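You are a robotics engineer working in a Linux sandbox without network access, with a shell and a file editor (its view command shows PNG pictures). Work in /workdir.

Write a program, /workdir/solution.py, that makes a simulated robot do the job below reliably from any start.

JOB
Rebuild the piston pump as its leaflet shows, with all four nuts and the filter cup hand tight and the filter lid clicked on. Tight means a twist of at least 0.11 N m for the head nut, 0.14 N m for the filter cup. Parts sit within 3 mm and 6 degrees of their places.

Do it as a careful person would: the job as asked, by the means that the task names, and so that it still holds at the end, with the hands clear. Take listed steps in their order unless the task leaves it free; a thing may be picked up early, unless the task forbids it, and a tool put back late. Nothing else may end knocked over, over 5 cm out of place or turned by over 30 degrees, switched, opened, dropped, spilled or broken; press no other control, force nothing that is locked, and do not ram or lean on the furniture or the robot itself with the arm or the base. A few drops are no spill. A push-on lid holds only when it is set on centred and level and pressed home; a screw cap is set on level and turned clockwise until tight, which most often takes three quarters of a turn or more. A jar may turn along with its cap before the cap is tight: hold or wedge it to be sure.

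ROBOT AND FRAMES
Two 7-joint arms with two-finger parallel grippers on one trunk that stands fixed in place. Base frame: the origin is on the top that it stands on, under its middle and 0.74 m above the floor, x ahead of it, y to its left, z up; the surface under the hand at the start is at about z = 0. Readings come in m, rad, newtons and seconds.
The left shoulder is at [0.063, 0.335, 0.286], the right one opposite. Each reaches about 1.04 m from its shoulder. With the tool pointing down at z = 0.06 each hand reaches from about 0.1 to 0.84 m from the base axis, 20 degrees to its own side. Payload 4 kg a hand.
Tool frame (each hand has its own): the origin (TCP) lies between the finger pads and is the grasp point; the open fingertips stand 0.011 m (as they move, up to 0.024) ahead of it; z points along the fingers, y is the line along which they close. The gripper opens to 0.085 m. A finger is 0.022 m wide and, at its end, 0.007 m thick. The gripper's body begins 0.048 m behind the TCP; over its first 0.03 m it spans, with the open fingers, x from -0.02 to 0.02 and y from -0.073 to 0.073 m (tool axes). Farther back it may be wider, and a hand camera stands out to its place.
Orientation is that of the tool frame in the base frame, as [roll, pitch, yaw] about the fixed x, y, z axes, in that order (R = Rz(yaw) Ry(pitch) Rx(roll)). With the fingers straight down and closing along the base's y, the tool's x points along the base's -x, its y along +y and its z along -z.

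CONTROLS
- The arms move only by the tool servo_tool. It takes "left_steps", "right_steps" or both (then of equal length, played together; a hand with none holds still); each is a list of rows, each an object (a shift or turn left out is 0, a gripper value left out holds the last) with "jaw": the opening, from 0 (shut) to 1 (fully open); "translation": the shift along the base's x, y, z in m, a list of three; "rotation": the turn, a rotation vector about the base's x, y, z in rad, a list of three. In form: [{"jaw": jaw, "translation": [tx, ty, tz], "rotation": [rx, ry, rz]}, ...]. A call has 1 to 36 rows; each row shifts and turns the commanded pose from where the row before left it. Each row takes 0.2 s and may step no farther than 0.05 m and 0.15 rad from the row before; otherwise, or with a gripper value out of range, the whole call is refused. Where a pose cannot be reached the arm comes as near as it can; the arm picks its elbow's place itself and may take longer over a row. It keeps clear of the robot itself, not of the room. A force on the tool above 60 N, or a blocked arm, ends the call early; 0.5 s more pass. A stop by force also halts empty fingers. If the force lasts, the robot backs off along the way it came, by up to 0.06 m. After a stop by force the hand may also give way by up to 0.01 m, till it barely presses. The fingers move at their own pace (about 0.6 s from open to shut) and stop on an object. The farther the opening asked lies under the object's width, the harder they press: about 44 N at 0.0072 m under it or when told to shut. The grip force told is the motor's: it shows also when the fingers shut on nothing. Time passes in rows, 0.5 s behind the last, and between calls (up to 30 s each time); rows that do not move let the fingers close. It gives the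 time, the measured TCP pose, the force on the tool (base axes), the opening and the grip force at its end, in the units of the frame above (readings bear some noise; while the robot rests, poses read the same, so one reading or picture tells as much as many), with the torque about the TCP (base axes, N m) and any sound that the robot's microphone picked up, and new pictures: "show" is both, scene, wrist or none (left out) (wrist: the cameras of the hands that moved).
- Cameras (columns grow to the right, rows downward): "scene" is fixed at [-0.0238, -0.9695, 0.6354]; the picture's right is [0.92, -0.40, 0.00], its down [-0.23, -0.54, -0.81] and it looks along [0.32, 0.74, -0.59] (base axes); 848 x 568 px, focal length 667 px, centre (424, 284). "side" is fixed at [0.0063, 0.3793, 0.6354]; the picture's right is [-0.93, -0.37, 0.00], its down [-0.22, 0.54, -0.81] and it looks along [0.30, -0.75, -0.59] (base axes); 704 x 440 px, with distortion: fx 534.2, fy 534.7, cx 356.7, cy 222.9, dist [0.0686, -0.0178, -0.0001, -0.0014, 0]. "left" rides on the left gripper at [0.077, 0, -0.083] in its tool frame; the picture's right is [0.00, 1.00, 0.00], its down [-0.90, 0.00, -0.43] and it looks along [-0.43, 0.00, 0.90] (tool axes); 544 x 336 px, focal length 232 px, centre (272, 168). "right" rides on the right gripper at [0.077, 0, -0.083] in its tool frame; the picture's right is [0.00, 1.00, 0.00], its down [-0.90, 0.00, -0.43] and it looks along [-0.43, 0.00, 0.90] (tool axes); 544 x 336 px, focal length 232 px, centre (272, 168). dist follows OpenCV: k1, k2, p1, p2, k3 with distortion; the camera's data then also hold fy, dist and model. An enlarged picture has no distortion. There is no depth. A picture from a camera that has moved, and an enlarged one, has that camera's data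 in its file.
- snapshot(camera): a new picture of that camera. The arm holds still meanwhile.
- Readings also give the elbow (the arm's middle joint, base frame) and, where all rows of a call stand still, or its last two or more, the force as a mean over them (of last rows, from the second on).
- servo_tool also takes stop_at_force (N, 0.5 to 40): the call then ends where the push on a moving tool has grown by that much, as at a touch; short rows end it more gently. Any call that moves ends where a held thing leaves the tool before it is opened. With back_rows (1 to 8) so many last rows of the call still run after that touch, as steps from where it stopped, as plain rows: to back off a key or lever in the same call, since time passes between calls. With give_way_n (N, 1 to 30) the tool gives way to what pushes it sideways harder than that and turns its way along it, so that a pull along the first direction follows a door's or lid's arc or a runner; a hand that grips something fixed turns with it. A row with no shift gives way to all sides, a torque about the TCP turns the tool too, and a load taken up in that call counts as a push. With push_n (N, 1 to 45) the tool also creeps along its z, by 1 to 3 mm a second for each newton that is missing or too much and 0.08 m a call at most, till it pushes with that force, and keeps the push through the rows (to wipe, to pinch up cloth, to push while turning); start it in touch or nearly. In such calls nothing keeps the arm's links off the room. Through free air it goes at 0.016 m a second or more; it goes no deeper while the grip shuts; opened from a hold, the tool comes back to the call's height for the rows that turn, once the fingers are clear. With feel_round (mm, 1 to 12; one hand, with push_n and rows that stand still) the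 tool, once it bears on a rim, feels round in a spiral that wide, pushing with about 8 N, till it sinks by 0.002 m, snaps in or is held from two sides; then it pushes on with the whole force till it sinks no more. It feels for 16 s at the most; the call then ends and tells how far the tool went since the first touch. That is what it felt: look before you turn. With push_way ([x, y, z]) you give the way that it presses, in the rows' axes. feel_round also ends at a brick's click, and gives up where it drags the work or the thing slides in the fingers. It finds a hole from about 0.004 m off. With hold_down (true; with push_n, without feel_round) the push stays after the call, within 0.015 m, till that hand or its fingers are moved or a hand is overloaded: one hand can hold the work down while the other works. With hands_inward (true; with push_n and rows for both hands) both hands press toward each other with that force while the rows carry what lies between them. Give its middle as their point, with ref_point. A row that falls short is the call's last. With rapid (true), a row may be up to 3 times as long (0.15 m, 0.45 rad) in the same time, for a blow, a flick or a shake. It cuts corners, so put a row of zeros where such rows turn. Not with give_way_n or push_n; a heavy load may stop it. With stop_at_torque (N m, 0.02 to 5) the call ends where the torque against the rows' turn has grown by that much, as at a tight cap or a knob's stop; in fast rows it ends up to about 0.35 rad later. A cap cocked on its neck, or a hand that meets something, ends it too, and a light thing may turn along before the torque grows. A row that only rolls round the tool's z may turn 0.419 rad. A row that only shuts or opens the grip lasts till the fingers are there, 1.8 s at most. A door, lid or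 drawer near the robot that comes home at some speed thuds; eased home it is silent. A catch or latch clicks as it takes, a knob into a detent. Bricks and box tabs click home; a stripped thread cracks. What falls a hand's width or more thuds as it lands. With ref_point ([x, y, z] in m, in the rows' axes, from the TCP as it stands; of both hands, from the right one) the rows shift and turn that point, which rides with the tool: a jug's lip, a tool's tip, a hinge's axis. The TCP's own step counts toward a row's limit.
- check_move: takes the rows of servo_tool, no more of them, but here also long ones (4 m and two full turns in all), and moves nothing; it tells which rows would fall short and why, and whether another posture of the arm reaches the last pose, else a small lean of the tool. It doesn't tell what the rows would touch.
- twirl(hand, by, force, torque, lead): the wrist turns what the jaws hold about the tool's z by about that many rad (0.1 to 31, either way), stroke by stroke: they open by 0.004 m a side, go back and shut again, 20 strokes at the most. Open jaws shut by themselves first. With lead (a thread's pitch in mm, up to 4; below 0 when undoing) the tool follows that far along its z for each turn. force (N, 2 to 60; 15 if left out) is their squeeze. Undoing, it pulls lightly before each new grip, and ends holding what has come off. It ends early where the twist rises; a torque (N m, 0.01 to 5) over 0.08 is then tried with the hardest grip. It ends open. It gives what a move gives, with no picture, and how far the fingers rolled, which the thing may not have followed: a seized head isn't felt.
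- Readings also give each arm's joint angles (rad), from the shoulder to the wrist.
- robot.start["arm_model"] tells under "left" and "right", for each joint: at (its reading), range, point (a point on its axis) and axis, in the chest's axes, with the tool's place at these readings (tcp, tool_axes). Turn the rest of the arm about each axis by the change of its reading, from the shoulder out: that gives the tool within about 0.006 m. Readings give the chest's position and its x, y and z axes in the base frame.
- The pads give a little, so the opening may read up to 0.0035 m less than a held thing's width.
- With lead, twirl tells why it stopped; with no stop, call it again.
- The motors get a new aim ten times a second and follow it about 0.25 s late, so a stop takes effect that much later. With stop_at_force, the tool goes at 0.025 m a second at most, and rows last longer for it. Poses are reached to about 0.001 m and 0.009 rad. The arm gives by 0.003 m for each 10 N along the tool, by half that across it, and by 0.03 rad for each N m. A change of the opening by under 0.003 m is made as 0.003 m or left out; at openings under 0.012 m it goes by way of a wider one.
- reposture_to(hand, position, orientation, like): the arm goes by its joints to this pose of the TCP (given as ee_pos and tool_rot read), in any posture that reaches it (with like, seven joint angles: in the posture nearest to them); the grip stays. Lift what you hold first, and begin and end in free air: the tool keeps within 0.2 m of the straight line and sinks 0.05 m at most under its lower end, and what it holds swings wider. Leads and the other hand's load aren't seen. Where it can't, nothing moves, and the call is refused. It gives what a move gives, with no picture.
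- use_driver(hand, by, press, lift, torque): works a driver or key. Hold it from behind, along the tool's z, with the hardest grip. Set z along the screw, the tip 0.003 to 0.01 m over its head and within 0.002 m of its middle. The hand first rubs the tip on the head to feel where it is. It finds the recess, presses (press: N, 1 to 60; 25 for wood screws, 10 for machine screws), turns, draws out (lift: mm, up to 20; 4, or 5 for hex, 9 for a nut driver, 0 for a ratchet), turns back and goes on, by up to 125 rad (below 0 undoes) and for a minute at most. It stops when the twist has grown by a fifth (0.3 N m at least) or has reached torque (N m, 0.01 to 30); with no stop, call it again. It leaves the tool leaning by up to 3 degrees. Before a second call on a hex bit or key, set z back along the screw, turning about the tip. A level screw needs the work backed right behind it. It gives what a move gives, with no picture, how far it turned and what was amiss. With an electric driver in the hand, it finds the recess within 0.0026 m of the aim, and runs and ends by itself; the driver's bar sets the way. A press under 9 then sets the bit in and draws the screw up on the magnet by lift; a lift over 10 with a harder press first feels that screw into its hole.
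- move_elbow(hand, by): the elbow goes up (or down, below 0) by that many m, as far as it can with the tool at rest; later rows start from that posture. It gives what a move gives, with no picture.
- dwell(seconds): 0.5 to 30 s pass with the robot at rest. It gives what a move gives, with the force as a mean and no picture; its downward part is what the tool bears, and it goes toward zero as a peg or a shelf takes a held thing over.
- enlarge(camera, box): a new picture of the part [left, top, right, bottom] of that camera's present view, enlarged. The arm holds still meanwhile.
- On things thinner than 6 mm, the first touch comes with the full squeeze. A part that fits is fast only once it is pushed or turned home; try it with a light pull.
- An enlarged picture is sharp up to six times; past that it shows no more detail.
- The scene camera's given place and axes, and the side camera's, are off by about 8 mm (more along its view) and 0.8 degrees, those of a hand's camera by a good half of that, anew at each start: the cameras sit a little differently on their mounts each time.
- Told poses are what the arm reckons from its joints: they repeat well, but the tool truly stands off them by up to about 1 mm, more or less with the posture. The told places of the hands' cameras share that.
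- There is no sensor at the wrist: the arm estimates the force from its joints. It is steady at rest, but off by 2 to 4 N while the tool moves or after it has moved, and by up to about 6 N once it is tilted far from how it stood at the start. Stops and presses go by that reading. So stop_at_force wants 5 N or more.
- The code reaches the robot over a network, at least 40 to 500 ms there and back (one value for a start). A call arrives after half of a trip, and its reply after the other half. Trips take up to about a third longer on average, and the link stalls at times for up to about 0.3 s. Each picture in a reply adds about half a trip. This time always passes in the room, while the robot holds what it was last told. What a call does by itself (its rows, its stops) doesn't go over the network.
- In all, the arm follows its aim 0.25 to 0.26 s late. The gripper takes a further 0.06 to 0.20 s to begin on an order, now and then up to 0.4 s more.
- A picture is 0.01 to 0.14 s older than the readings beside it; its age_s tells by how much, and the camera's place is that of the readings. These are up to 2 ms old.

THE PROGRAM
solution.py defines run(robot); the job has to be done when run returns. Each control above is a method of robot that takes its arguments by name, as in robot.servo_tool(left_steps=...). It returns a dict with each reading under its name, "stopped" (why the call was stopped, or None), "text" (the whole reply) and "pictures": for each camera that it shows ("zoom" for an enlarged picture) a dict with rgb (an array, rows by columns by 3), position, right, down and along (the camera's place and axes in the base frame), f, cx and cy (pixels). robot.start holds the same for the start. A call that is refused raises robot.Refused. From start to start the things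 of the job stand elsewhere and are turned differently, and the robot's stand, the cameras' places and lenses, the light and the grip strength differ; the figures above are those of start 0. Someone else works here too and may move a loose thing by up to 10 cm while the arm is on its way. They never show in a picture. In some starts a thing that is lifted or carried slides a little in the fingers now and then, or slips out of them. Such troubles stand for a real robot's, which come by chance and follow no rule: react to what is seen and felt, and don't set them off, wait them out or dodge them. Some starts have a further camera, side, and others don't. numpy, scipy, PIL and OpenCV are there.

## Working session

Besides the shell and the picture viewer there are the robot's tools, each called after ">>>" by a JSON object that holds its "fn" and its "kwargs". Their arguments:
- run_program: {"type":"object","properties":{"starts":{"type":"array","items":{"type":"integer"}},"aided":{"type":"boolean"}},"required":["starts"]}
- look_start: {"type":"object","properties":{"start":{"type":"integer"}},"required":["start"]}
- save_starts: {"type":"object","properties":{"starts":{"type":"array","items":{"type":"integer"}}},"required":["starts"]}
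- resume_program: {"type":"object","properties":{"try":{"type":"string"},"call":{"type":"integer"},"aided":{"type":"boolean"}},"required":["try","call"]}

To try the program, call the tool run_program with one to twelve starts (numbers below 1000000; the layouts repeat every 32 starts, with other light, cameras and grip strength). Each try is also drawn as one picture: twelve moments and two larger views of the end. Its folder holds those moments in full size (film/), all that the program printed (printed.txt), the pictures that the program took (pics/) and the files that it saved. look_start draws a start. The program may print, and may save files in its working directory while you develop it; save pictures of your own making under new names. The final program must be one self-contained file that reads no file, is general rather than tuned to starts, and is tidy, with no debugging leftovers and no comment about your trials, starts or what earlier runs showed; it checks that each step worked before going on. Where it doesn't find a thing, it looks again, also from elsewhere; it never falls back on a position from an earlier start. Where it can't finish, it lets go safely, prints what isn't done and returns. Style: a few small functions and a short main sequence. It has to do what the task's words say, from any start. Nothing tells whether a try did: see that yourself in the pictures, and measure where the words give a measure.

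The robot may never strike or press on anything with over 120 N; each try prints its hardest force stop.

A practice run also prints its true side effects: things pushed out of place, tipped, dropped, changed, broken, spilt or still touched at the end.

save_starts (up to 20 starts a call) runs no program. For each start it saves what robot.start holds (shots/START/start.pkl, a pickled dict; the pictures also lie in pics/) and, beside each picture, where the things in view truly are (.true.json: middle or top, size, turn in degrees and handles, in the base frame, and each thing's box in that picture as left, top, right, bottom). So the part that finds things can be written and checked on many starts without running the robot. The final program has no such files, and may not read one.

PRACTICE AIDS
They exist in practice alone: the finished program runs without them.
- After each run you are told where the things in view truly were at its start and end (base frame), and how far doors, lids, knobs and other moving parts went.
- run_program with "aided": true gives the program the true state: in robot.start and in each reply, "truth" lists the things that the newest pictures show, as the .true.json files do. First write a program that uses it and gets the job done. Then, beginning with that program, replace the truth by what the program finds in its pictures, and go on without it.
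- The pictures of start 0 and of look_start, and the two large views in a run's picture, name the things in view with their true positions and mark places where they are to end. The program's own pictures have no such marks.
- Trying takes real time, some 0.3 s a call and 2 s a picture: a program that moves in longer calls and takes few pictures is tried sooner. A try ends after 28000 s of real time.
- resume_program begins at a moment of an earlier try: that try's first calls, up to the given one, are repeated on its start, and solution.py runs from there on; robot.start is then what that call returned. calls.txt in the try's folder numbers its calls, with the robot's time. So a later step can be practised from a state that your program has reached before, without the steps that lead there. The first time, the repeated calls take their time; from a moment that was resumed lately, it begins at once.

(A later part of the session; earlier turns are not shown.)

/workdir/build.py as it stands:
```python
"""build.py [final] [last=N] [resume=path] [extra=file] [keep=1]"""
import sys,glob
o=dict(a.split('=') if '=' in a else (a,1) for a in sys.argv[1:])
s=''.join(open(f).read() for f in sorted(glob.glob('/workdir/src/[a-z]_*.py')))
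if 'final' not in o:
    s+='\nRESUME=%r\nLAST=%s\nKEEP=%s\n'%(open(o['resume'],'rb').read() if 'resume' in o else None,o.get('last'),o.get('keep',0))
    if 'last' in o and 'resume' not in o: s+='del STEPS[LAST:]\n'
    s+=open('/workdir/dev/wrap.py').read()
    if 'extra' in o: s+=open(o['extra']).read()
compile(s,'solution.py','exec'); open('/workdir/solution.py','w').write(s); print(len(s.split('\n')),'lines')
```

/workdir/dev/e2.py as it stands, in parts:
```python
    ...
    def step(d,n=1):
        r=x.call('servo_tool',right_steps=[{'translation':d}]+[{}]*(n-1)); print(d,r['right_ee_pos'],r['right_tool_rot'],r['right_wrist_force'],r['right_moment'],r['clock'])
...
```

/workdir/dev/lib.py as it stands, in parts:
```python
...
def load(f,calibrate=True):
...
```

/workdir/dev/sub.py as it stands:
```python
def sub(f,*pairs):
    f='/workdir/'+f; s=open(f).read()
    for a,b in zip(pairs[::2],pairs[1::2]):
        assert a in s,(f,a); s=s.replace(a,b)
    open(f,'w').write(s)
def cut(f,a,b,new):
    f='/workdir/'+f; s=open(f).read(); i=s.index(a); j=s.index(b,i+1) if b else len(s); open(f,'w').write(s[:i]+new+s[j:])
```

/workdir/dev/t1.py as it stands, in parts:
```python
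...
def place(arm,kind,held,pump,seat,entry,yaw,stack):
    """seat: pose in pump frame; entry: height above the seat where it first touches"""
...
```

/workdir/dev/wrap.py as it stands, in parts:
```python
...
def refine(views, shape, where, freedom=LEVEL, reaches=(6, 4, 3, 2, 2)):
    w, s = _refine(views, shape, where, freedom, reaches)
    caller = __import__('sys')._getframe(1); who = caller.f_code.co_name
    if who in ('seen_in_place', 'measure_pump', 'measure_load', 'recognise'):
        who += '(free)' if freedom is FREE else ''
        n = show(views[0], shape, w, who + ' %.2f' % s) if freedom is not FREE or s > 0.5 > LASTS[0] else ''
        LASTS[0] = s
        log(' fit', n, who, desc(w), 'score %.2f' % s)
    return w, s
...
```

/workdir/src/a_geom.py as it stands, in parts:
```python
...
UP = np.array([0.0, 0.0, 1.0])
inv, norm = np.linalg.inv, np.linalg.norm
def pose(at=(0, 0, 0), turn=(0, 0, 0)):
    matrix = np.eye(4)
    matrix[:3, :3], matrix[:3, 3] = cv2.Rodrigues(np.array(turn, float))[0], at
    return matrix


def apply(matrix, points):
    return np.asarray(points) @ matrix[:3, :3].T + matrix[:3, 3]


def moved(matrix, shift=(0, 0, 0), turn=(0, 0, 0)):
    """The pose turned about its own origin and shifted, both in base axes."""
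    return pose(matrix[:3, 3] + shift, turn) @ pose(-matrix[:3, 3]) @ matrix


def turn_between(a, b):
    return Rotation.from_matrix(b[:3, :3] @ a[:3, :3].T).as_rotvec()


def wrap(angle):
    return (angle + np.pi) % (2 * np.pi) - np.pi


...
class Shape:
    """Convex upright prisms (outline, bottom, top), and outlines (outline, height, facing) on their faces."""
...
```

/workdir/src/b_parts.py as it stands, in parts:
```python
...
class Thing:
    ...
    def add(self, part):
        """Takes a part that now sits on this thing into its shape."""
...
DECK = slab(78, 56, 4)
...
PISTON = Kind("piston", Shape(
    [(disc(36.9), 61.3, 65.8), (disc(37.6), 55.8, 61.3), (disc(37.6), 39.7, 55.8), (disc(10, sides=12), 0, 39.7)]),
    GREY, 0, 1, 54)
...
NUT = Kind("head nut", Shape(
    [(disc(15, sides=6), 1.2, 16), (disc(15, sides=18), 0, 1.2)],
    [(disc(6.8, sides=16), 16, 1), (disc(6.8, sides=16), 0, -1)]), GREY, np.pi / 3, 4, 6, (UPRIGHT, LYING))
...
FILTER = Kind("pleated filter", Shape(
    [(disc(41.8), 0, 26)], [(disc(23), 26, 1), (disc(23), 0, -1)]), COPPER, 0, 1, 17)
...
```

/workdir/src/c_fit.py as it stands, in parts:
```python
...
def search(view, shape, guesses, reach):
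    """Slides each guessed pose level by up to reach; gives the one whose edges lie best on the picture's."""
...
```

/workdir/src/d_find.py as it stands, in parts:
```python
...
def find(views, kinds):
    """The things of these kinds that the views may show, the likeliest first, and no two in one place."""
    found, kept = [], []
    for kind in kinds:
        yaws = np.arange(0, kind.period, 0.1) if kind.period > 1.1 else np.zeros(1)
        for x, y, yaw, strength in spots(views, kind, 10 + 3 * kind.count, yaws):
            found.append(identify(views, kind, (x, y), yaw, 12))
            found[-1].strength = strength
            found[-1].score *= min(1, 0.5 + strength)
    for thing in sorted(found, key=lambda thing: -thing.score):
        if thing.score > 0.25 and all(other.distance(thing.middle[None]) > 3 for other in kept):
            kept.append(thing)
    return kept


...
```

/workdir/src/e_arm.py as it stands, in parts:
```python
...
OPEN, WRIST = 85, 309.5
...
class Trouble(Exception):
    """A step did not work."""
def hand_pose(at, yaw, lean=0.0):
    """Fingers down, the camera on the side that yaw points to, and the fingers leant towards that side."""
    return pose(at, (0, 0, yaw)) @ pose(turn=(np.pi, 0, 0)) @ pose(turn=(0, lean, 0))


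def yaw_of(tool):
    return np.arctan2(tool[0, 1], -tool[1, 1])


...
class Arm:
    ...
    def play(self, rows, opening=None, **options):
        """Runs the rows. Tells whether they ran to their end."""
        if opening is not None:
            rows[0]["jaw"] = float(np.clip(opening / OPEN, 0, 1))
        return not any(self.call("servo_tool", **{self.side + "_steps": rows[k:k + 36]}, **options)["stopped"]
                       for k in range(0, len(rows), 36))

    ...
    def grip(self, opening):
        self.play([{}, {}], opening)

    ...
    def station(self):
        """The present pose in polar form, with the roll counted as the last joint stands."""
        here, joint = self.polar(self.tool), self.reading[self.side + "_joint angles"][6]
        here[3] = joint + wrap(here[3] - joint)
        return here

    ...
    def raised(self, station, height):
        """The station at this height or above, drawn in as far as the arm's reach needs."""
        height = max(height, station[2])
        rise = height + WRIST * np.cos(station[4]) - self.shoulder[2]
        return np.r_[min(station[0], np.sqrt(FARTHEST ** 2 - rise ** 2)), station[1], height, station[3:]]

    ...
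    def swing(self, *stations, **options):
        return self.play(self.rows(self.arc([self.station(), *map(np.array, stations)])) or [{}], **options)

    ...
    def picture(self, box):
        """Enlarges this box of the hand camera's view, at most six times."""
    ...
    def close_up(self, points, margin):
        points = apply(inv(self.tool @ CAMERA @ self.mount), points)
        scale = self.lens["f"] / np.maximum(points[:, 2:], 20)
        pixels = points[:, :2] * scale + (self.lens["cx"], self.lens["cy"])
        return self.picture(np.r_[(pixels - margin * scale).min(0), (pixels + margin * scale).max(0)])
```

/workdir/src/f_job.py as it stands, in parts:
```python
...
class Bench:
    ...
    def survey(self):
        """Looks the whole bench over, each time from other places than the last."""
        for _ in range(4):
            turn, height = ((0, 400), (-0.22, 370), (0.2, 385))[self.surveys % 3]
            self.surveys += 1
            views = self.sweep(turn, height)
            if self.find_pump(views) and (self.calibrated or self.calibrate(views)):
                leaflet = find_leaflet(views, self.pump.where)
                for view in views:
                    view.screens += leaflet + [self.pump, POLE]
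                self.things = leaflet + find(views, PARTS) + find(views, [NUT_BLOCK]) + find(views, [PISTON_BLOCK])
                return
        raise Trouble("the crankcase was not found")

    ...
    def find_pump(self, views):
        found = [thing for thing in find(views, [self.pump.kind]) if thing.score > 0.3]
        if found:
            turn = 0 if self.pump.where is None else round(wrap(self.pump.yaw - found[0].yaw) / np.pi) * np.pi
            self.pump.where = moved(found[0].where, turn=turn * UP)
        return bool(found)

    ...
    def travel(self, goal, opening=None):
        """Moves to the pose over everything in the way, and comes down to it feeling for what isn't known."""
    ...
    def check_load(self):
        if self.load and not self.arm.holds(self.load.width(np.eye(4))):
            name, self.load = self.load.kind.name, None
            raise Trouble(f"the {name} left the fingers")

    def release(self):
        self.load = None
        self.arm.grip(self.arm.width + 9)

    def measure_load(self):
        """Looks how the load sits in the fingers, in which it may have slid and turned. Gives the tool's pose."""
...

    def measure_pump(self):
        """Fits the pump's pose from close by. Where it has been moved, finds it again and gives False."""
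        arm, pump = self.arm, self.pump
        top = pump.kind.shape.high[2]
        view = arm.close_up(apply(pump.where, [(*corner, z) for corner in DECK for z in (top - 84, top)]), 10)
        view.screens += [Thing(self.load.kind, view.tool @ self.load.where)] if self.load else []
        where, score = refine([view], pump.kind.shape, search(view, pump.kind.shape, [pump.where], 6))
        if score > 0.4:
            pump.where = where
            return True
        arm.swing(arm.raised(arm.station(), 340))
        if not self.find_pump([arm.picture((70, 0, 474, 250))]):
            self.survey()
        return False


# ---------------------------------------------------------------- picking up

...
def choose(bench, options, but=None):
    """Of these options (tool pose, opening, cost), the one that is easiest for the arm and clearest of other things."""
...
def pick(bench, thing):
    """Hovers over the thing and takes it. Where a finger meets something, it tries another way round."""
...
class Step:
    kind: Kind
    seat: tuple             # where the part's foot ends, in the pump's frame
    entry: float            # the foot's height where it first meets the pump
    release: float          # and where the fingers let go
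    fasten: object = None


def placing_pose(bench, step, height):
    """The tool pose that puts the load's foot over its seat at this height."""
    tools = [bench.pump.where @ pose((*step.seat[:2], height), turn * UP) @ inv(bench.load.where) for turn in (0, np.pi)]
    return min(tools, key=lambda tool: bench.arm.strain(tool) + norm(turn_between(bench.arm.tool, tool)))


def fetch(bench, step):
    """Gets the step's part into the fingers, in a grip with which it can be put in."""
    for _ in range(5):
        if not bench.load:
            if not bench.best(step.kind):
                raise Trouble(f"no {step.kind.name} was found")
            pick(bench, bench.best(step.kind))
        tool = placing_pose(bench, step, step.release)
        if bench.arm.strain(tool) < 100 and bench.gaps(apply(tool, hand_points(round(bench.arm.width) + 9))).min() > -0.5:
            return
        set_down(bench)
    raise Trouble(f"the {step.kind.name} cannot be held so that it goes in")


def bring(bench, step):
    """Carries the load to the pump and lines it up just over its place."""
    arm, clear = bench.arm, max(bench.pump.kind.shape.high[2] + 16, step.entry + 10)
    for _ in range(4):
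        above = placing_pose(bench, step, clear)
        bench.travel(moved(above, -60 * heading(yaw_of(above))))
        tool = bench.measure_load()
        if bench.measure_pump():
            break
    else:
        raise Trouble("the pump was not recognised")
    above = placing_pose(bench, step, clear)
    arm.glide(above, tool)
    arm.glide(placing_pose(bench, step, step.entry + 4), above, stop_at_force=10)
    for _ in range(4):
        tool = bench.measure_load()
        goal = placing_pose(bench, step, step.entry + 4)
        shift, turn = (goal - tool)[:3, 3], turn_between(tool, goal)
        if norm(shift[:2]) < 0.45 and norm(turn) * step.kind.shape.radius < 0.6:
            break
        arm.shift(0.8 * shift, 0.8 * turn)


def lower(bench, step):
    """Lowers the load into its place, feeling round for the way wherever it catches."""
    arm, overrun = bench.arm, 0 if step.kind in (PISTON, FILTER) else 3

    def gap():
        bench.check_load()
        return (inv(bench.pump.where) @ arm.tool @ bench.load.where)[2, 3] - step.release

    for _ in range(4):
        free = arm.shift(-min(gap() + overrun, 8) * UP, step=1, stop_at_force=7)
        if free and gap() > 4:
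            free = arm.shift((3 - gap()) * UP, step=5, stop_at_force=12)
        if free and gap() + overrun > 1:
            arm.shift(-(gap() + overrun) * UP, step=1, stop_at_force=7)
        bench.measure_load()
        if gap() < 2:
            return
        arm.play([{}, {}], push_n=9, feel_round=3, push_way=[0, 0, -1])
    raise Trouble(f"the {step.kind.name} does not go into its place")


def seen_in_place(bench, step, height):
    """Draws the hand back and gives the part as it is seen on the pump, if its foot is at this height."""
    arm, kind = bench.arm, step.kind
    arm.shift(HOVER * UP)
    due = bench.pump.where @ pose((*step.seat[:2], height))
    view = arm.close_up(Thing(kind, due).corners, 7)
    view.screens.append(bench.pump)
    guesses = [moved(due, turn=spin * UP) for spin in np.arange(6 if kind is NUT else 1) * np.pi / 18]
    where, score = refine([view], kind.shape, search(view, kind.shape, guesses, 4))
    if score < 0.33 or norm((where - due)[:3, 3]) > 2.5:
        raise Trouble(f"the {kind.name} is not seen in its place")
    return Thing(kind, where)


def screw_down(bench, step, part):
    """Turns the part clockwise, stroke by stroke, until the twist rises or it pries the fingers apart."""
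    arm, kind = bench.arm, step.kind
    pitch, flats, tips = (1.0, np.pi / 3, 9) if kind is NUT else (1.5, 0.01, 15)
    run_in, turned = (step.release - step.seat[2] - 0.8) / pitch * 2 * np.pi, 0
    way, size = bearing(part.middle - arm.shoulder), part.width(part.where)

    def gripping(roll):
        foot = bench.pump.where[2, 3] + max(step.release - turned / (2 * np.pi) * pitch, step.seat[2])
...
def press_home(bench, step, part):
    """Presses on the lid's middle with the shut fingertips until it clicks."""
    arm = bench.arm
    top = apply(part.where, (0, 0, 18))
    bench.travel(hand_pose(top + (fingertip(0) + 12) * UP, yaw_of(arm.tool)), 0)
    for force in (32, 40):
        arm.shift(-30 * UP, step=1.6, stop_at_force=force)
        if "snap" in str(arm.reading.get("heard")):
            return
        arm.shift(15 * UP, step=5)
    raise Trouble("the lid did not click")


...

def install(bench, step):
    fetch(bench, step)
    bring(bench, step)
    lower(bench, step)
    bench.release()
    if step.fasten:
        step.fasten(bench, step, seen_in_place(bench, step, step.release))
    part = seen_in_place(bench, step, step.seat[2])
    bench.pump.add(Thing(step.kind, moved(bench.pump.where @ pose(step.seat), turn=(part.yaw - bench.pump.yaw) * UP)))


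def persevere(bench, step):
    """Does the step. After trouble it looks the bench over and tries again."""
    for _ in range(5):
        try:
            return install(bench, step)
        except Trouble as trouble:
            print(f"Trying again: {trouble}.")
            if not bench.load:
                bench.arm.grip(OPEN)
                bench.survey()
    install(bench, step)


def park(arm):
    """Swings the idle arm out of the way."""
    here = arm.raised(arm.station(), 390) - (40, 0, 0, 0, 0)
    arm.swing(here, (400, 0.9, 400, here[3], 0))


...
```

```bash
cd /workdir/dev && cat > e1.py <<'EOF'
from sub import *
sub('src/d_find.py','            found[-1].strength = strength\n','')
cut('src/f_job.py','    def measure_pump(self):','# ---------------------------------------------------------------- picking up','''    def measure_pump(self, *screens):
        """Fits the pump's pose from close by and gives the view. Where it has been moved, finds it again."""
        arm, pump = self.arm, self.pump
        top = pump.kind.shape.high[2]
        view = arm.close_up(apply(pump.where, [(*corner, z) for corner in DECK for z in (top - 84, top + 10)]), 10)
        view.screens += screens
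        where, score = refine([view], pump.kind.shape, search(view, pump.kind.shape, [pump.where], 6))
        view.screens = view.screens[:1]
        if score > 0.4:
            pump.where = where
            return view
        arm.swing(arm.raised(arm.station(), 340))
        if not self.find_pump([arm.picture((70, 0, 474, 250))]):
            self.survey()


''')
sub('src/f_job.py','if bench.measure_pump():\n            break','if bench.measure_pump(Thing(step.kind, tool @ bench.load.where)):\n            break')
cut('src/f_job.py','def lower(bench, step):','def screw_down','''def lower(bench, step):
    """Lowers the load into its place, feeling round for the way where it catches."""
    arm, overrun = bench.arm, 0 if step.kind in (PISTON, FILTER) else 3

    def gap():
        bench.check_load()
        return (inv(bench.pump.where) @ arm.tool @ bench.load.where)[2, 3] - step.release

    for attempt in range(4):
        free = arm.shift(-min(gap() + overrun, 8) * UP, step=1, stop_at_force=7)
        if free and gap() > 4:
            free = arm.shift((3 - gap()) * UP, step=5, stop_at_force=12)
        if free and gap() + overrun > 1:
            arm.shift(-(gap() + overrun) * UP, step=1, stop_at_force=7)
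        bench.measure_load()
        guided = step.entry - step.release - 12        # from here on it slides home by itself
        if gap() < max(2, min(guided, 8 + 12 * attempt)):
            return
        if gap() > guided:
            arm.play([{}, {}], push_n=9, feel_round=3, push_way=[0, 0, -1])
        else:
            arm.shift(4 * UP)
            line_up(bench, step, gap() + step.release)
    raise Trouble(f"the {step.kind.name} does not go into its place")


def seen_on_pump(bench, step):
    """Draws the hand back and gives the part as it is seen over its seat, or None."""
    arm, kind, shape = bench.arm, step.kind, step.kind.shape
    for turn in (0, 0.9, -0.9):
        seat = bench.pump.where @ pose(step.seat)
        goal = hand_pose(apply(seat, (0, 0, max(step.entry - step.seat[2], 10) + 75)), yaw_of(arm.tool) + turn)
        if turn or norm((goal - arm.tool)[:2, 3]) > 30:
            bench.travel(choose(bench, [(moved(goal, turn=k * UP), arm.width, 0) for k in (0, 2, -2)]))
        else:
            arm.shift(max(goal[2, 3] - arm.tool[2, 3], 0) * UP)
        view = bench.measure_pump(Thing(kind, seat))
        if view:
            if kind is PISTON:       # only its crown shows in the bore
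                shape = Shape([(kind.shape.solids[0][0], kind.shape.high[2] - 0.2, kind.shape.high[2])])
            else:
                view.screens.append(bench.pump)
            guesses = [bench.pump.where @ pose((*step.seat[:2], height), spin * UP)
                       for height in np.arange(step.seat[2], step.entry + 3, 1.5)
                       for spin in np.arange(6 if kind is NUT else 1) * np.pi / 18]
            where, score = refine([view], shape, search(view, shape, guesses, 1), reaches=(3, 2, 2))
            if score > 0.3 and norm(apply(inv(bench.pump.where), where[:3, 3])[:2] - step.seat[:2]) < 2.5:
                return Thing(kind, where)


''')
cut('src/f_job.py','''    for _ in range(4):
        tool = bench.measure_load()
        goal = placing_pose(bench, step, step.entry + 4)''','def lower','''    line_up(bench, step, step.entry + 4)


def line_up(bench, step, height):
    """Corrects the hand's pose until the load is seen straight over its seat."""
    for _ in range(4):
        tool = bench.measure_load()
        goal = placing_pose(bench, step, height)
        shift, turn = (goal - tool)[:3, 3], turn_between(tool, goal)
        if norm(shift[:2]) < 0.45 and norm(turn) * step.kind.shape.radius < 0.6:
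            return
        bench.arm.shift(0.8 * shift, 0.8 * turn)


''')
cut('src/f_job.py','def install(bench, step):','def persevere','''def install(bench, step):
    """Puts the step's part in, unless it is there already, fastens it and checks that it sits in its place."""
    def height_of(part):
        if not part:
            step.put_in = False
            raise Trouble(f"the {step.kind.name} is not seen on the pump")
        return part.where[2, 3] - bench.pump.where[2, 3]

    if not step.put_in:
        fetch(bench, step)
        bring(bench, step)
        lower(bench, step)
        bench.release()
        step.put_in = True
    part = seen_on_pump(bench, step)
    if height_of(part) > (step.release if step.fasten else step.seat[2]) + 2.5:
        step.put_in = False
        bench.things.append(part)
        pick(bench, part)
        raise Trouble(f"the {step.kind.name} caught on its way down")
    if step.fasten:
        step.fasten(bench, step, part)
        part = seen_on_pump(bench, step)
        if height_of(part) > step.seat[2] + 2.5:
            raise Trouble(f"the {step.kind.name} is not down on its seat")
    bench.pump.add(Thing(step.kind, bench.pump.where @ pose(step.seat, (part.yaw - bench.pump.yaw) * (step.kind is NUT) * UP)))


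''')
sub('src/f_job.py','    fasten: object = None\n','    fasten: object = None\n    put_in: bool = False\n',
'            if not bench.load:\n                bench.arm.grip(OPEN)','            if not bench.load and not step.put_in:\n                bench.arm.grip(OPEN)')
sub('dev/wrap.py',"'seen_in_place'","'seen_on_pump'")
EOF
python e1.py && cd .. && python build.py && grep -n "heard" -r runs/02[01]_start15/printed.txt runs/01*_start15/*.txt | head -5
```

```text
1136 lines
```

```bash
cd /workdir && grep -rn "snap" runs/*/*.txt | grep -v snapshot | cut -c1-400 | head -5; grep -rn "heard\|sound" dev/*.py | cut -c1-200| head
```

```text
runs/020_start15/log.txt:8:  #5 581.2 servo_tool 15 {'push_n': 28} [ 331.1 -104.5  168.4] F [-5.0, -3.2, 26.3] M [-0.15, 0.09, 0.01] q [0.857, 0.284, 0.208, 2.03, -0.079, 0.829, 0.974] el [0.1419, -0.2432, 0.6891] w 0.056 32.6 ['heard: snap']
runs/021_start15/log.txt:10:  #6 577.9 servo_tool 19 {'stop_at_force': 34} [ 331.7 -105.   194.5] F [-4.5, -2.4, 27.4] M [-0.55, 0.05, 0.05] q [0.864, 0.239, 0.209, 1.988, -0.058, 0.913, 0.949] el [0.1298, -0.257, 0.694] w 0.0 22.8 ['heard: snap']
```

```bash
cd /workdir/dev && python - <<'EOF'
from sub import *
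sub('src/f_job.py','''"snap" in str(arm.reading.get("heard"))''','''"snap" in arm.reading["text"].partition("heard")[2]''')
EOF
cd .. && python build.py
```

```text
1136 lines
```

>>> {"fn": "run_program", "kwargs": {"starts": [66,67,72,74,69,75]}}

```text
start 66: the program ran to its end; ended at 531 s after 255 calls; force stops 0; side effects: clutch spring3 was pushed out of place; clutch spring3 is still touched; pump valve1 is still touched; picture: runs/025_start66/film.png
truly, at the start (base frame, m): finned cylinder middle [0.27, 0.055, 0.022], turned 100.0 degrees; piston middle [0.538, 0.169, 0.033], turned 155.0 degrees; valve plate middle [0.371, 0.036, 0.016], turned -99.0 degrees; disc valve middle [0.297, -0.433, 0.008], turned 161.0 degrees; disc valve middle [0.142, 0.034, 0.008], turned 153.0 degrees; cylinder head middle [0.458, -0.004, 0.018], turned 101.0 degrees; pleated filter middle [0.379, -0.28, 0.013], turned 164.0 degrees; head nut middle [0.253, -0.089, 0.008], turned 118.0 degrees; head nut middle [0.151, -0.409, 0.008], turned -177.0 degrees; head nut middle [0.195, -0.142, 0.008], turned -84.0 degrees; head nut middle [0.49, -0.173, 0.008], turned 118.0 degrees; filter cup middle [0.459, -0.251, 0.015], turned -117.0 degrees; filter lid middle [0.374, -0.41, 0.009], turned 5.0 degrees; pump leaflet middle [0.617, -0.088, 0.133], turned -90.0 degrees; pump crankcase middle [0.338, -0.105, 0.067], turned -90.0 degrees; short plate rest middle [0.371, 0.036, 0.006], turned -99.0 degrees
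truly, at the end (base frame, m): finned cylinder middle [0.331, -0.105, 0.072], turned 90.0 degrees; piston middle [0.331, -0.105, 0.057], turned 141.0 degrees; valve plate middle [0.33, -0.106, 0.098], turned -90.0 degrees; disc valve middle [0.329, -0.093, 0.106], turned -167.0 degrees; disc valve middle [0.327, -0.122, 0.292], turned 172.0 degrees; cylinder head middle [0.458, -0.004, 0.018], turned 101.0 degrees; pleated filter middle [0.379, -0.28, 0.013], turned 164.0 degrees; head nut middle [0.253, -0.089, 0.008], turned 118.0 degrees; head nut middle [0.151, -0.409, 0.008], turned -177.0 degrees; head nut middle [0.195, -0.142, 0.008], turned -84.0 degrees; head nut middle [0.49, -0.173, 0.008], turned 118.0 degrees; filter cup middle [0.459, -0.251, 0.015], turned -117.0 degrees; filter lid middle [0.374, -0.41, 0.009], turned 5.0 degrees; clutch spring middle [0.327, -0.119, 0.309], turned -127.0 degrees; pump crankcase middle [0.338, -0.105, 0.067], turned -90.0 degrees; short plate rest middle [0.371, 0.036, 0.006], turned -99.0 degrees
truly, parts that move: light switch rocker turns from -7 (shut) to 7 (open) degrees: 7 at the start, 7 to 7 on the way, 7 at the end

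start 67: the program ran to its end; ended at 419 s after 209 calls; force stops 0; side effects: none; picture: runs/025_start67/film.png
truly, at the start (base frame, m): finned cylinder middle [0.407, -0.084, 0.022], turned -95.0 degrees; piston middle [0.42, 0.081, 0.033], turned 78.0 degrees; valve plate middle [0.259, 0.085, 0.016], turned -119.0 degrees; disc valve middle [0.144, 0.015, 0.008], turned -29.0 degrees; disc valve middle [0.145, -0.383, 0.008], turned 124.0 degrees; cylinder head middle [0.072, 0.134, 0.018], turned 162.0 degrees; pleated filter middle [0.363, -0.199, 0.013], turned -179.0 degrees; head nut middle [0.429, -0.153, 0.008], turned 166.0 degrees; head nut middle [0.373, -0.383, 0.008], turned -25.0 degrees; head nut middle [0.406, -0.278, 0.008], turned -166.0 degrees; head nut middle [0.424, -0.351, 0.008], turned 28.0 degrees; filter cup middle [0.416, 0.007, 0.015], turned -169.0 degrees; filter lid middle [0.289, -0.371, 0.009], turned 179.0 degrees; pump leaflet middle [0.564, -0.055, 0.133], turned -90.0 degrees; pump crankcase middle [0.288, -0.055, 0.067], turned -90.0 degrees; short plate rest middle [0.259, 0.085, 0.006], turned -119.0 degrees
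truly, at the end (base frame, m): finned cylinder middle [0.281, -0.055, 0.072], turned -90.0 degrees; piston middle [0.376, 0.129, 0.019], turned 42.0 degrees; valve plate middle [0.259, 0.085, 0.016], turned -119.0 degrees; disc valve middle [0.144, 0.015, 0.008], turned -29.0 degrees; disc valve middle [0.145, -0.383, 0.008], turned 124.0 degrees; cylinder head middle [0.072, 0.134, 0.018], turned 162.0 degrees; pleated filter middle [0.363, -0.199, 0.013], turned -179.0 degrees; head nut middle [0.429, -0.153, 0.008], turned 166.0 degrees; head nut middle [0.373, -0.383, 0.008], turned -25.0 degrees; head nut middle [0.406, -0.278, 0.008], turned -166.0 degrees; head nut middle [0.424, -0.351, 0.008], turned 28.0 degrees; filter cup middle [0.416, 0.007, 0.015], turned -169.0 degrees; filter lid middle [0.289, -0.371, 0.009], turned 179.0 degrees; pump leaflet middle [0.564, -0.055, 0.133], turned -90.0 degrees; pump crankcase middle [0.288, -0.055, 0.067], turned -90.0 degrees; short plate rest middle [0.259, 0.085, 0.006], turned -119.0 degrees

start 72: the program ran to its end; ended at 2272 s after 1175 calls; force stops 0; side effects: none; picture: runs/025_start72/film.png
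truly, at the start (base frame, m): finned cylinder middle [0.085, -0.128, 0.022], turned 171.0 degrees; piston middle [0.155, 0.006, 0.033], turned 84.0 degrees; valve plate middle [0.409, 0.037, 0.016], turned -107.0 degrees; disc valve middle [0.378, -0.077, 0.008], turned -19.0 degrees; disc valve middle [0.445, -0.224, 0.008], turned -123.0 degrees; cylinder head middle [0.205, 0.143, 0.018], turned 143.0 degrees; pleated filter middle [0.419, -0.129, 0.013], turned 100.0 degrees; head nut middle [0.177, -0.147, 0.008], turned -118.0 degrees; head nut middle [0.388, -0.275, 0.008], turned 122.0 degrees; head nut middle [0.137, -0.248, 0.008], turned -164.0 degrees; head nut middle [0.225, -0.38, 0.008], turned -72.0 degrees; filter cup middle [0.352, -0.203, 0.015], turned 87.0 degrees; filter lid middle [0.324, -0.327, 0.009], turned -26.0 degrees; pump leaflet middle [0.568, -0.067, 0.133], turned -90.0 degrees; pump crankcase middle [0.288, -0.055, 0.067], turned -90.0 degrees; short plate rest middle [0.409, 0.037, 0.006], turned -107.0 degrees
truly, at the end (base frame, m): finned cylinder middle [0.292, -0.054, 0.072], turned -77.0 degrees; piston middle [0.293, -0.054, 0.057], turned 92.0 degrees; valve plate middle [0.292, -0.054, 0.098], turned -77.0 degrees; disc valve middle [0.295, -0.066, 0.106], turned 114.0 degrees; disc valve middle [0.29, -0.043, 0.106], turned 179.0 degrees; cylinder head middle [0.292, -0.054, 0.119], turned 103.0 degrees; pleated filter middle [0.419, -0.129, 0.013], turned 100.0 degrees; head nut middle [0.317, -0.079, 0.13], turned -133.0 degrees; head nut middle [0.303, -0.021, 0.13], turned 175.0 degrees; head nut middle [0.28, -0.088, 0.13], turned -67.0 degrees; head nut middle [0.266, -0.029, 0.13], turned -120.0 degrees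; filter cup middle [0.292, -0.054, 0.143], turned 143.0 degrees; filter lid middle [0.324, -0.327, 0.009], turned -26.0 degrees; pump crankcase middle [0.299, -0.052, 0.067], turned -77.0 degrees; short plate rest middle [0.409, 0.037, 0.006], turned -108.0 degrees; pegged nut block middle [0.205, -0.245, 0.009], turned -90.0 degrees

start 74: the program ran to its end; ended at 395 s after 198 calls; force stops 0; side effects: pump valve0 is still touched; pump valve1 is still touched; picture: runs/025_start74/film.png
truly, at the start (base frame, m): finned cylinder middle [0.137, -0.017, 0.022], turned 93.0 degrees; piston middle [0.447, 0.031, 0.033], turned -125.0 degrees; valve plate middle [0.377, 0.052, 0.016], turned -90.0 degrees; disc valve middle [0.324, 0.011, 0.008], turned -114.0 degrees; disc valve middle [0.3, -0.194, 0.008], turned -177.0 degrees; cylinder head middle [0.094, 0.101, 0.018], turned -62.0 degrees; pleated filter middle [0.084, -0.202, 0.013], turned 97.0 degrees; head nut middle [0.129, -0.099, 0.008], turned 148.0 degrees; head nut middle [0.195, -0.063, 0.008], turned -13.0 degrees; head nut middle [0.209, -0.127, 0.008], turned 173.0 degrees; head nut middle [0.484, -0.232, 0.008], turned 93.0 degrees; filter cup middle [0.444, -0.062, 0.015], turned -93.0 degrees; filter lid middle [0.463, -0.362, 0.009], turned 74.0 degrees; pump leaflet middle [0.614, -0.105, 0.133], turned -90.0 degrees; pump crankcase middle [0.338, -0.105, 0.067], turned -90.0 degrees; short plate rest middle [0.377, 0.052, 0.006], turned -90.0 degrees
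truly, at the end (base frame, m): finned cylinder middle [0.331, -0.105, 0.072], turned 90.0 degrees; piston middle [0.33, -0.105, 0.057], turned -33.0 degrees; valve plate middle [0.33, -0.104, 0.098], turned -90.0 degrees; disc valve middle [0.328, -0.095, 0.304], turned -29.0 degrees; disc valve middle [0.327, -0.086, 0.29], turned -172.0 degrees; cylinder head middle [0.094, 0.101, 0.018], turned -62.0 degrees; pleated filter middle [0.084, -0.202, 0.013], turned 97.0 degrees; head nut middle [0.129, -0.099, 0.008], turned 148.0 degrees; head nut middle [0.195, -0.063, 0.008], turned -13.0 degrees; head nut middle [0.209, -0.127, 0.008], turned 173.0 degrees; head nut middle [0.484, -0.232, 0.008], turned 93.0 degrees; filter cup middle [0.444, -0.062, 0.015], turned -93.0 degrees; filter lid middle [0.463, -0.362, 0.009], turned 74.0 degrees; pump crankcase middle [0.338, -0.105, 0.067], turned -90.0 degrees; short plate rest middle [0.377, 0.052, 0.006], turned -90.0 degrees; pump leaflet middle [0.614, -0.105, 0.133], turned -90.0 degrees

start 69: the program ran to its end; ended at 1163 s after 574 calls; force stops 0; side effects: none; picture: runs/025_start69/film.png
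truly, at the start (base frame, m): finned cylinder middle [0.45, -0.346, 0.022], turned 68.0 degrees; piston middle [0.227, -0.152, 0.033], turned -34.0 degrees; valve plate middle [0.372, -0.033, 0.016], turned -90.0 degrees; disc valve middle [0.367, -0.314, 0.008], turned -128.0 degrees; disc valve middle [0.222, -0.087, 0.008], turned -47.0 degrees; cylinder head middle [0.159, 0.0, 0.018], turned -50.0 degrees; pleated filter middle [0.491, -0.487, 0.013], turned 132.0 degrees; head nut middle [0.339, -0.445, 0.008], turned 41.0 degrees; head nut middle [0.314, -0.538, 0.008], turned -159.0 degrees; head nut middle [0.307, -0.076, 0.008], turned 128.0 degrees; head nut middle [0.247, -0.265, 0.008], turned 139.0 degrees; filter cup middle [0.155, -0.148, 0.015], turned -13.0 degrees; filter lid middle [0.395, -0.502, 0.009], turned -90.0 degrees; pump leaflet middle [0.614, -0.205, 0.133], turned -90.0 degrees; piston block middle [0.395, 0.057, 0.016], turned -90.0 degrees; short plate rest middle [0.372, -0.033, 0.006], turned -90.0 degrees
truly, at the end (base frame, m): finned cylinder middle [0.331, -0.205, 0.072], turned 92.0 degrees; piston middle [0.331, -0.204, 0.057], turned -27.0 degrees; valve plate middle [0.331, -0.206, 0.098], turned -87.0 degrees; disc valve middle [0.332, -0.218, 0.106], turned -121.0 degrees; disc valve middle [0.331, -0.195, 0.106], turned -60.0 degrees; cylinder head middle [0.331, -0.205, 0.119], turned -89.0 degrees; pleated filter middle [0.491, -0.487, 0.013], turned 132.0 degrees; head nut middle [0.311, -0.176, 0.13], turned 84.0 degrees; head nut middle [0.313, -0.236, 0.13], turned 40.0 degrees; head nut middle [0.351, -0.235, 0.13], turned 25.0 degrees; head nut middle [0.349, -0.175, 0.13], turned 19.0 degrees; filter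 cup middle [0.155, -0.148, 0.015], turned -13.0 degrees; filter lid middle [0.395, -0.502, 0.009], turned -90.0 degrees; pump crankcase middle [0.339, -0.205, 0.067], turned -88.0 degrees; pegged nut block middle [0.255, -0.395, 0.009], turned -90.0 degrees; short plate rest middle [0.372, -0.033, 0.006], turned -90.0 degrees

start 75: the program ran to its end; ended at 1085 s after 622 calls; force stops 0; side effects: none; picture: runs/025_start75/film.png
truly, at the start (base frame, m): finned cylinder middle [0.404, -0.096, 0.022], turned 71.0 degrees; piston middle [0.301, 0.123, 0.033], turned -7.0 degrees; valve plate middle [0.218, 0.088, 0.016], turned -61.0 degrees; disc valve middle [0.117, -0.208, 0.008], turned -170.0 degrees; disc valve middle [0.098, -0.034, 0.008], turned 159.0 degrees; cylinder head middle [0.185, -0.117, 0.018], turned -90.0 degrees; pleated filter middle [0.256, -0.365, 0.013], turned 50.0 degrees; head nut middle [0.417, -0.28, 0.008], turned 120.0 degrees; head nut middle [0.111, -0.161, 0.008], turned -93.0 degrees; head nut middle [0.145, -0.045, 0.008], turned 15.0 degrees; head nut middle [0.187, -0.384, 0.008], turned 150.0 degrees; filter cup middle [0.347, -0.219, 0.015], turned -83.0 degrees; filter lid middle [0.369, -0.335, 0.009], turned 179.0 degrees; pump leaflet middle [0.564, -0.055, 0.133], turned -90.0 degrees; pump crankcase middle [0.288, -0.055, 0.067], turned -90.0 degrees; short plate rest middle [0.218, 0.088, 0.006], turned -61.0 degrees
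truly, at the end (base frame, m): finned cylinder middle [0.28, -0.054, 0.072], turned 90.0 degrees; piston middle [0.28, -0.054, 0.057], turned -21.0 degrees; valve plate middle [0.28, -0.054, 0.098], turned -90.0 degrees; disc valve middle [0.28, -0.065, 0.106], turned -143.0 degrees; cylinder head middle [0.279, -0.054, 0.12], turned -90.0 degrees; pleated filter middle [0.279, -0.053, 0.152], turned 133.0 degrees; head nut middle [0.261, -0.025, 0.133], turned -67.0 degrees; head nut middle [0.299, -0.025, 0.132], turned -73.0 degrees; head nut middle [0.299, -0.085, 0.133], turned 102.0 degrees; head nut middle [0.261, -0.085, 0.134], turned 106.0 degrees; filter cup middle [0.279, -0.054, 0.143], turned -66.0 degrees; filter lid middle [0.279, -0.054, 0.162], turned -168.0 degrees; pump crankcase middle [0.288, -0.055, 0.067], turned -90.0 degrees; short plate rest middle [0.218, 0.088, 0.006], turned -61.0 degrees; pump leaflet middle [0.564, -0.055, 0.133], turned -90.0 degrees; pegged nut block middle [0.205, -0.245, 0.009], turned -90.0 degrees
truly, parts that move: door turns from 0 (shut) to 100 (open) degrees: 0 at the start, 0 to 0 on the way, 0 at the end; light switch rocker turns from -7 (shut) to 7 (open) degrees: 7 at the start, 7 to 7 on the way, 7 at the end
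```

```bash
cd /workdir; for s in 66 67 69 72 74 75; do echo == $s; grep -E "STEP|PRINT|CRASH|END|REFUSED" runs/025_start$s/log.txt | cut -c1-150; done
```

```text
== 66
STEP 0 finned cylinder call 30 real 64
STEP 1 piston call 52 real 107
STEP 2 valve plate call 81 real 147
STEP 3 disc valve call 109 real 186
STEP 4 disc valve call 137 real 227
PRINT Trying again: the disc valve is not where it was seen.
PRINT Trying again: the hand finds no way to the place.
PRINT Trying again: the disc valve does not go into its place.
PRINT Trying again: the hand finds no way to the place.
PRINT Trying again: the hand finds no way to the place.
PRINT Stopped: the hand finds no way to the place. Not done: disc valve, cylinder head, head nut, head nut, head nut, head nut, filter cup, pleated fi
END real 704
== 67
STEP 0 finned cylinder call 30 real 74
STEP 1 piston call 54 real 121
PRINT Trying again: the piston is not where it was seen.
PRINT Trying again: the piston is not where it was seen.
PRINT Trying again: the piston is not where it was seen.
PRINT Trying again: the piston is not where it was seen.
PRINT Trying again: the piston is not where it was seen.
PRINT Stopped: the piston is not where it was seen. Not done: piston, valve plate, disc valve, disc valve, cylinder head, head nut, head nut, head nut
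END real 435
== 69
STEP 0 finned cylinder call 30 real 66
STEP 1 piston call 52 real 108
STEP 2 valve plate call 78 real 141
STEP 3 disc valve call 119 real 202
STEP 4 disc valve call 142 real 233
STEP 5 cylinder head call 167 real 269
STEP 6 head nut call 189 real 297
STEP 7 head nut call 261 real 651
PRINT Trying again: the head nut could not be gripped for turning.
STEP 8 head nut call 360 real 961
STEP 9 head nut call 459 real 1301
PRINT Trying again: the head nut does not get tight.
PRINT Trying again: the head nut could not be gripped for turning.
PRINT Trying again: the head nut could not be gripped for turning.
PRINT Trying again: the head nut could not be gripped for turning.
PRINT Trying again: the head nut could not be gripped for turning.
PRINT Stopped: the head nut could not be gripped for turning. Not done: head nut, filter cup, pleated filter, filter lid.
END real 1685
== 72
STEP 0 finned cylinder call 30 real 75
STEP 1 piston call 60 real 134
STEP 2 valve plate call 82 real 167
PRINT Trying again: the valve plate left the fingers.
STEP 3 disc valve call 140 real 271
STEP 4 disc valve call 164 real 309
PRINT Trying again: the disc valve is not where it was seen.
STEP 5 cylinder head call 227 real 436
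STEP 6 head nut call 251 real 479
STEP 7 head nut call 320 real 782
STEP 8 head nut call 393 real 1020
STEP 9 head nut call 457 real 1244
STEP 10 filter cup call 529 real 1497
PRINT Trying again: the filter cup could not be gripped for turning.
PRINT Trying again: the filter cup could not be gripped for turning.
PRINT Trying again: the filter cup could not be gripped for turning.
PRINT Trying again: the filter cup does not get tight.
PRINT Trying again: the filter cup could not be gripped for turning.
PRINT Stopped: the filter cup could not be gripped for turning. Not done: filter cup, pleated filter, filter lid.
END real 3517
== 74
STEP 0 finned cylinder call 30 real 72
STEP 1 piston call 59 real 124
STEP 2 valve plate call 81 real 164
STEP 3 disc valve call 103 real 202
PRINT Trying again: the disc valve is not where it was seen.
PRINT Trying again: the disc valve does not go into its place.
PRINT Trying again: the hand finds no way to the place.
PRINT Trying again: the hand finds no way to the place.
PRINT Trying again: the hand finds no way to the place.
PRINT Stopped: the hand finds no way to the place. Not done: disc valve, disc valve, cylinder head, head nut, head nut, head nut, head nut, filter cup
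END real 595
== 75
STEP 0 finned cylinder call 30 real 75
STEP 1 piston call 59 real 123
STEP 2 valve plate call 81 real 153
STEP 3 disc valve call 110 real 196
STEP 4 disc valve call 135 real 271
STEP 5 cylinder head call 160 real 355
STEP 6 head nut call 189 real 403
PRINT Trying again: the head nut is not down on its seat.
STEP 7 head nut call 237 real 583
STEP 8 head nut call 279 real 754
PRINT Trying again: the head nut is not down on its seat.
STEP 9 head nut call 334 real 935
STEP 10 filter cup call 379 real 1117
STEP 11 pleated filter call 511 real 1666
PRINT Trying again: the pleated filter was not recognised in the fingers.
STEP 12 filter lid call 558 real 1732
PRINT Trying again: the lid did not click.
PRINT Trying again: the lid did not click.
PRINT Trying again: the lid did not click.
PRINT Trying again: the lid did not click.
PRINT Trying again: the lid did not click.
PRINT Stopped: the lid did not click. Not done: filter lid.
END real 1970
```

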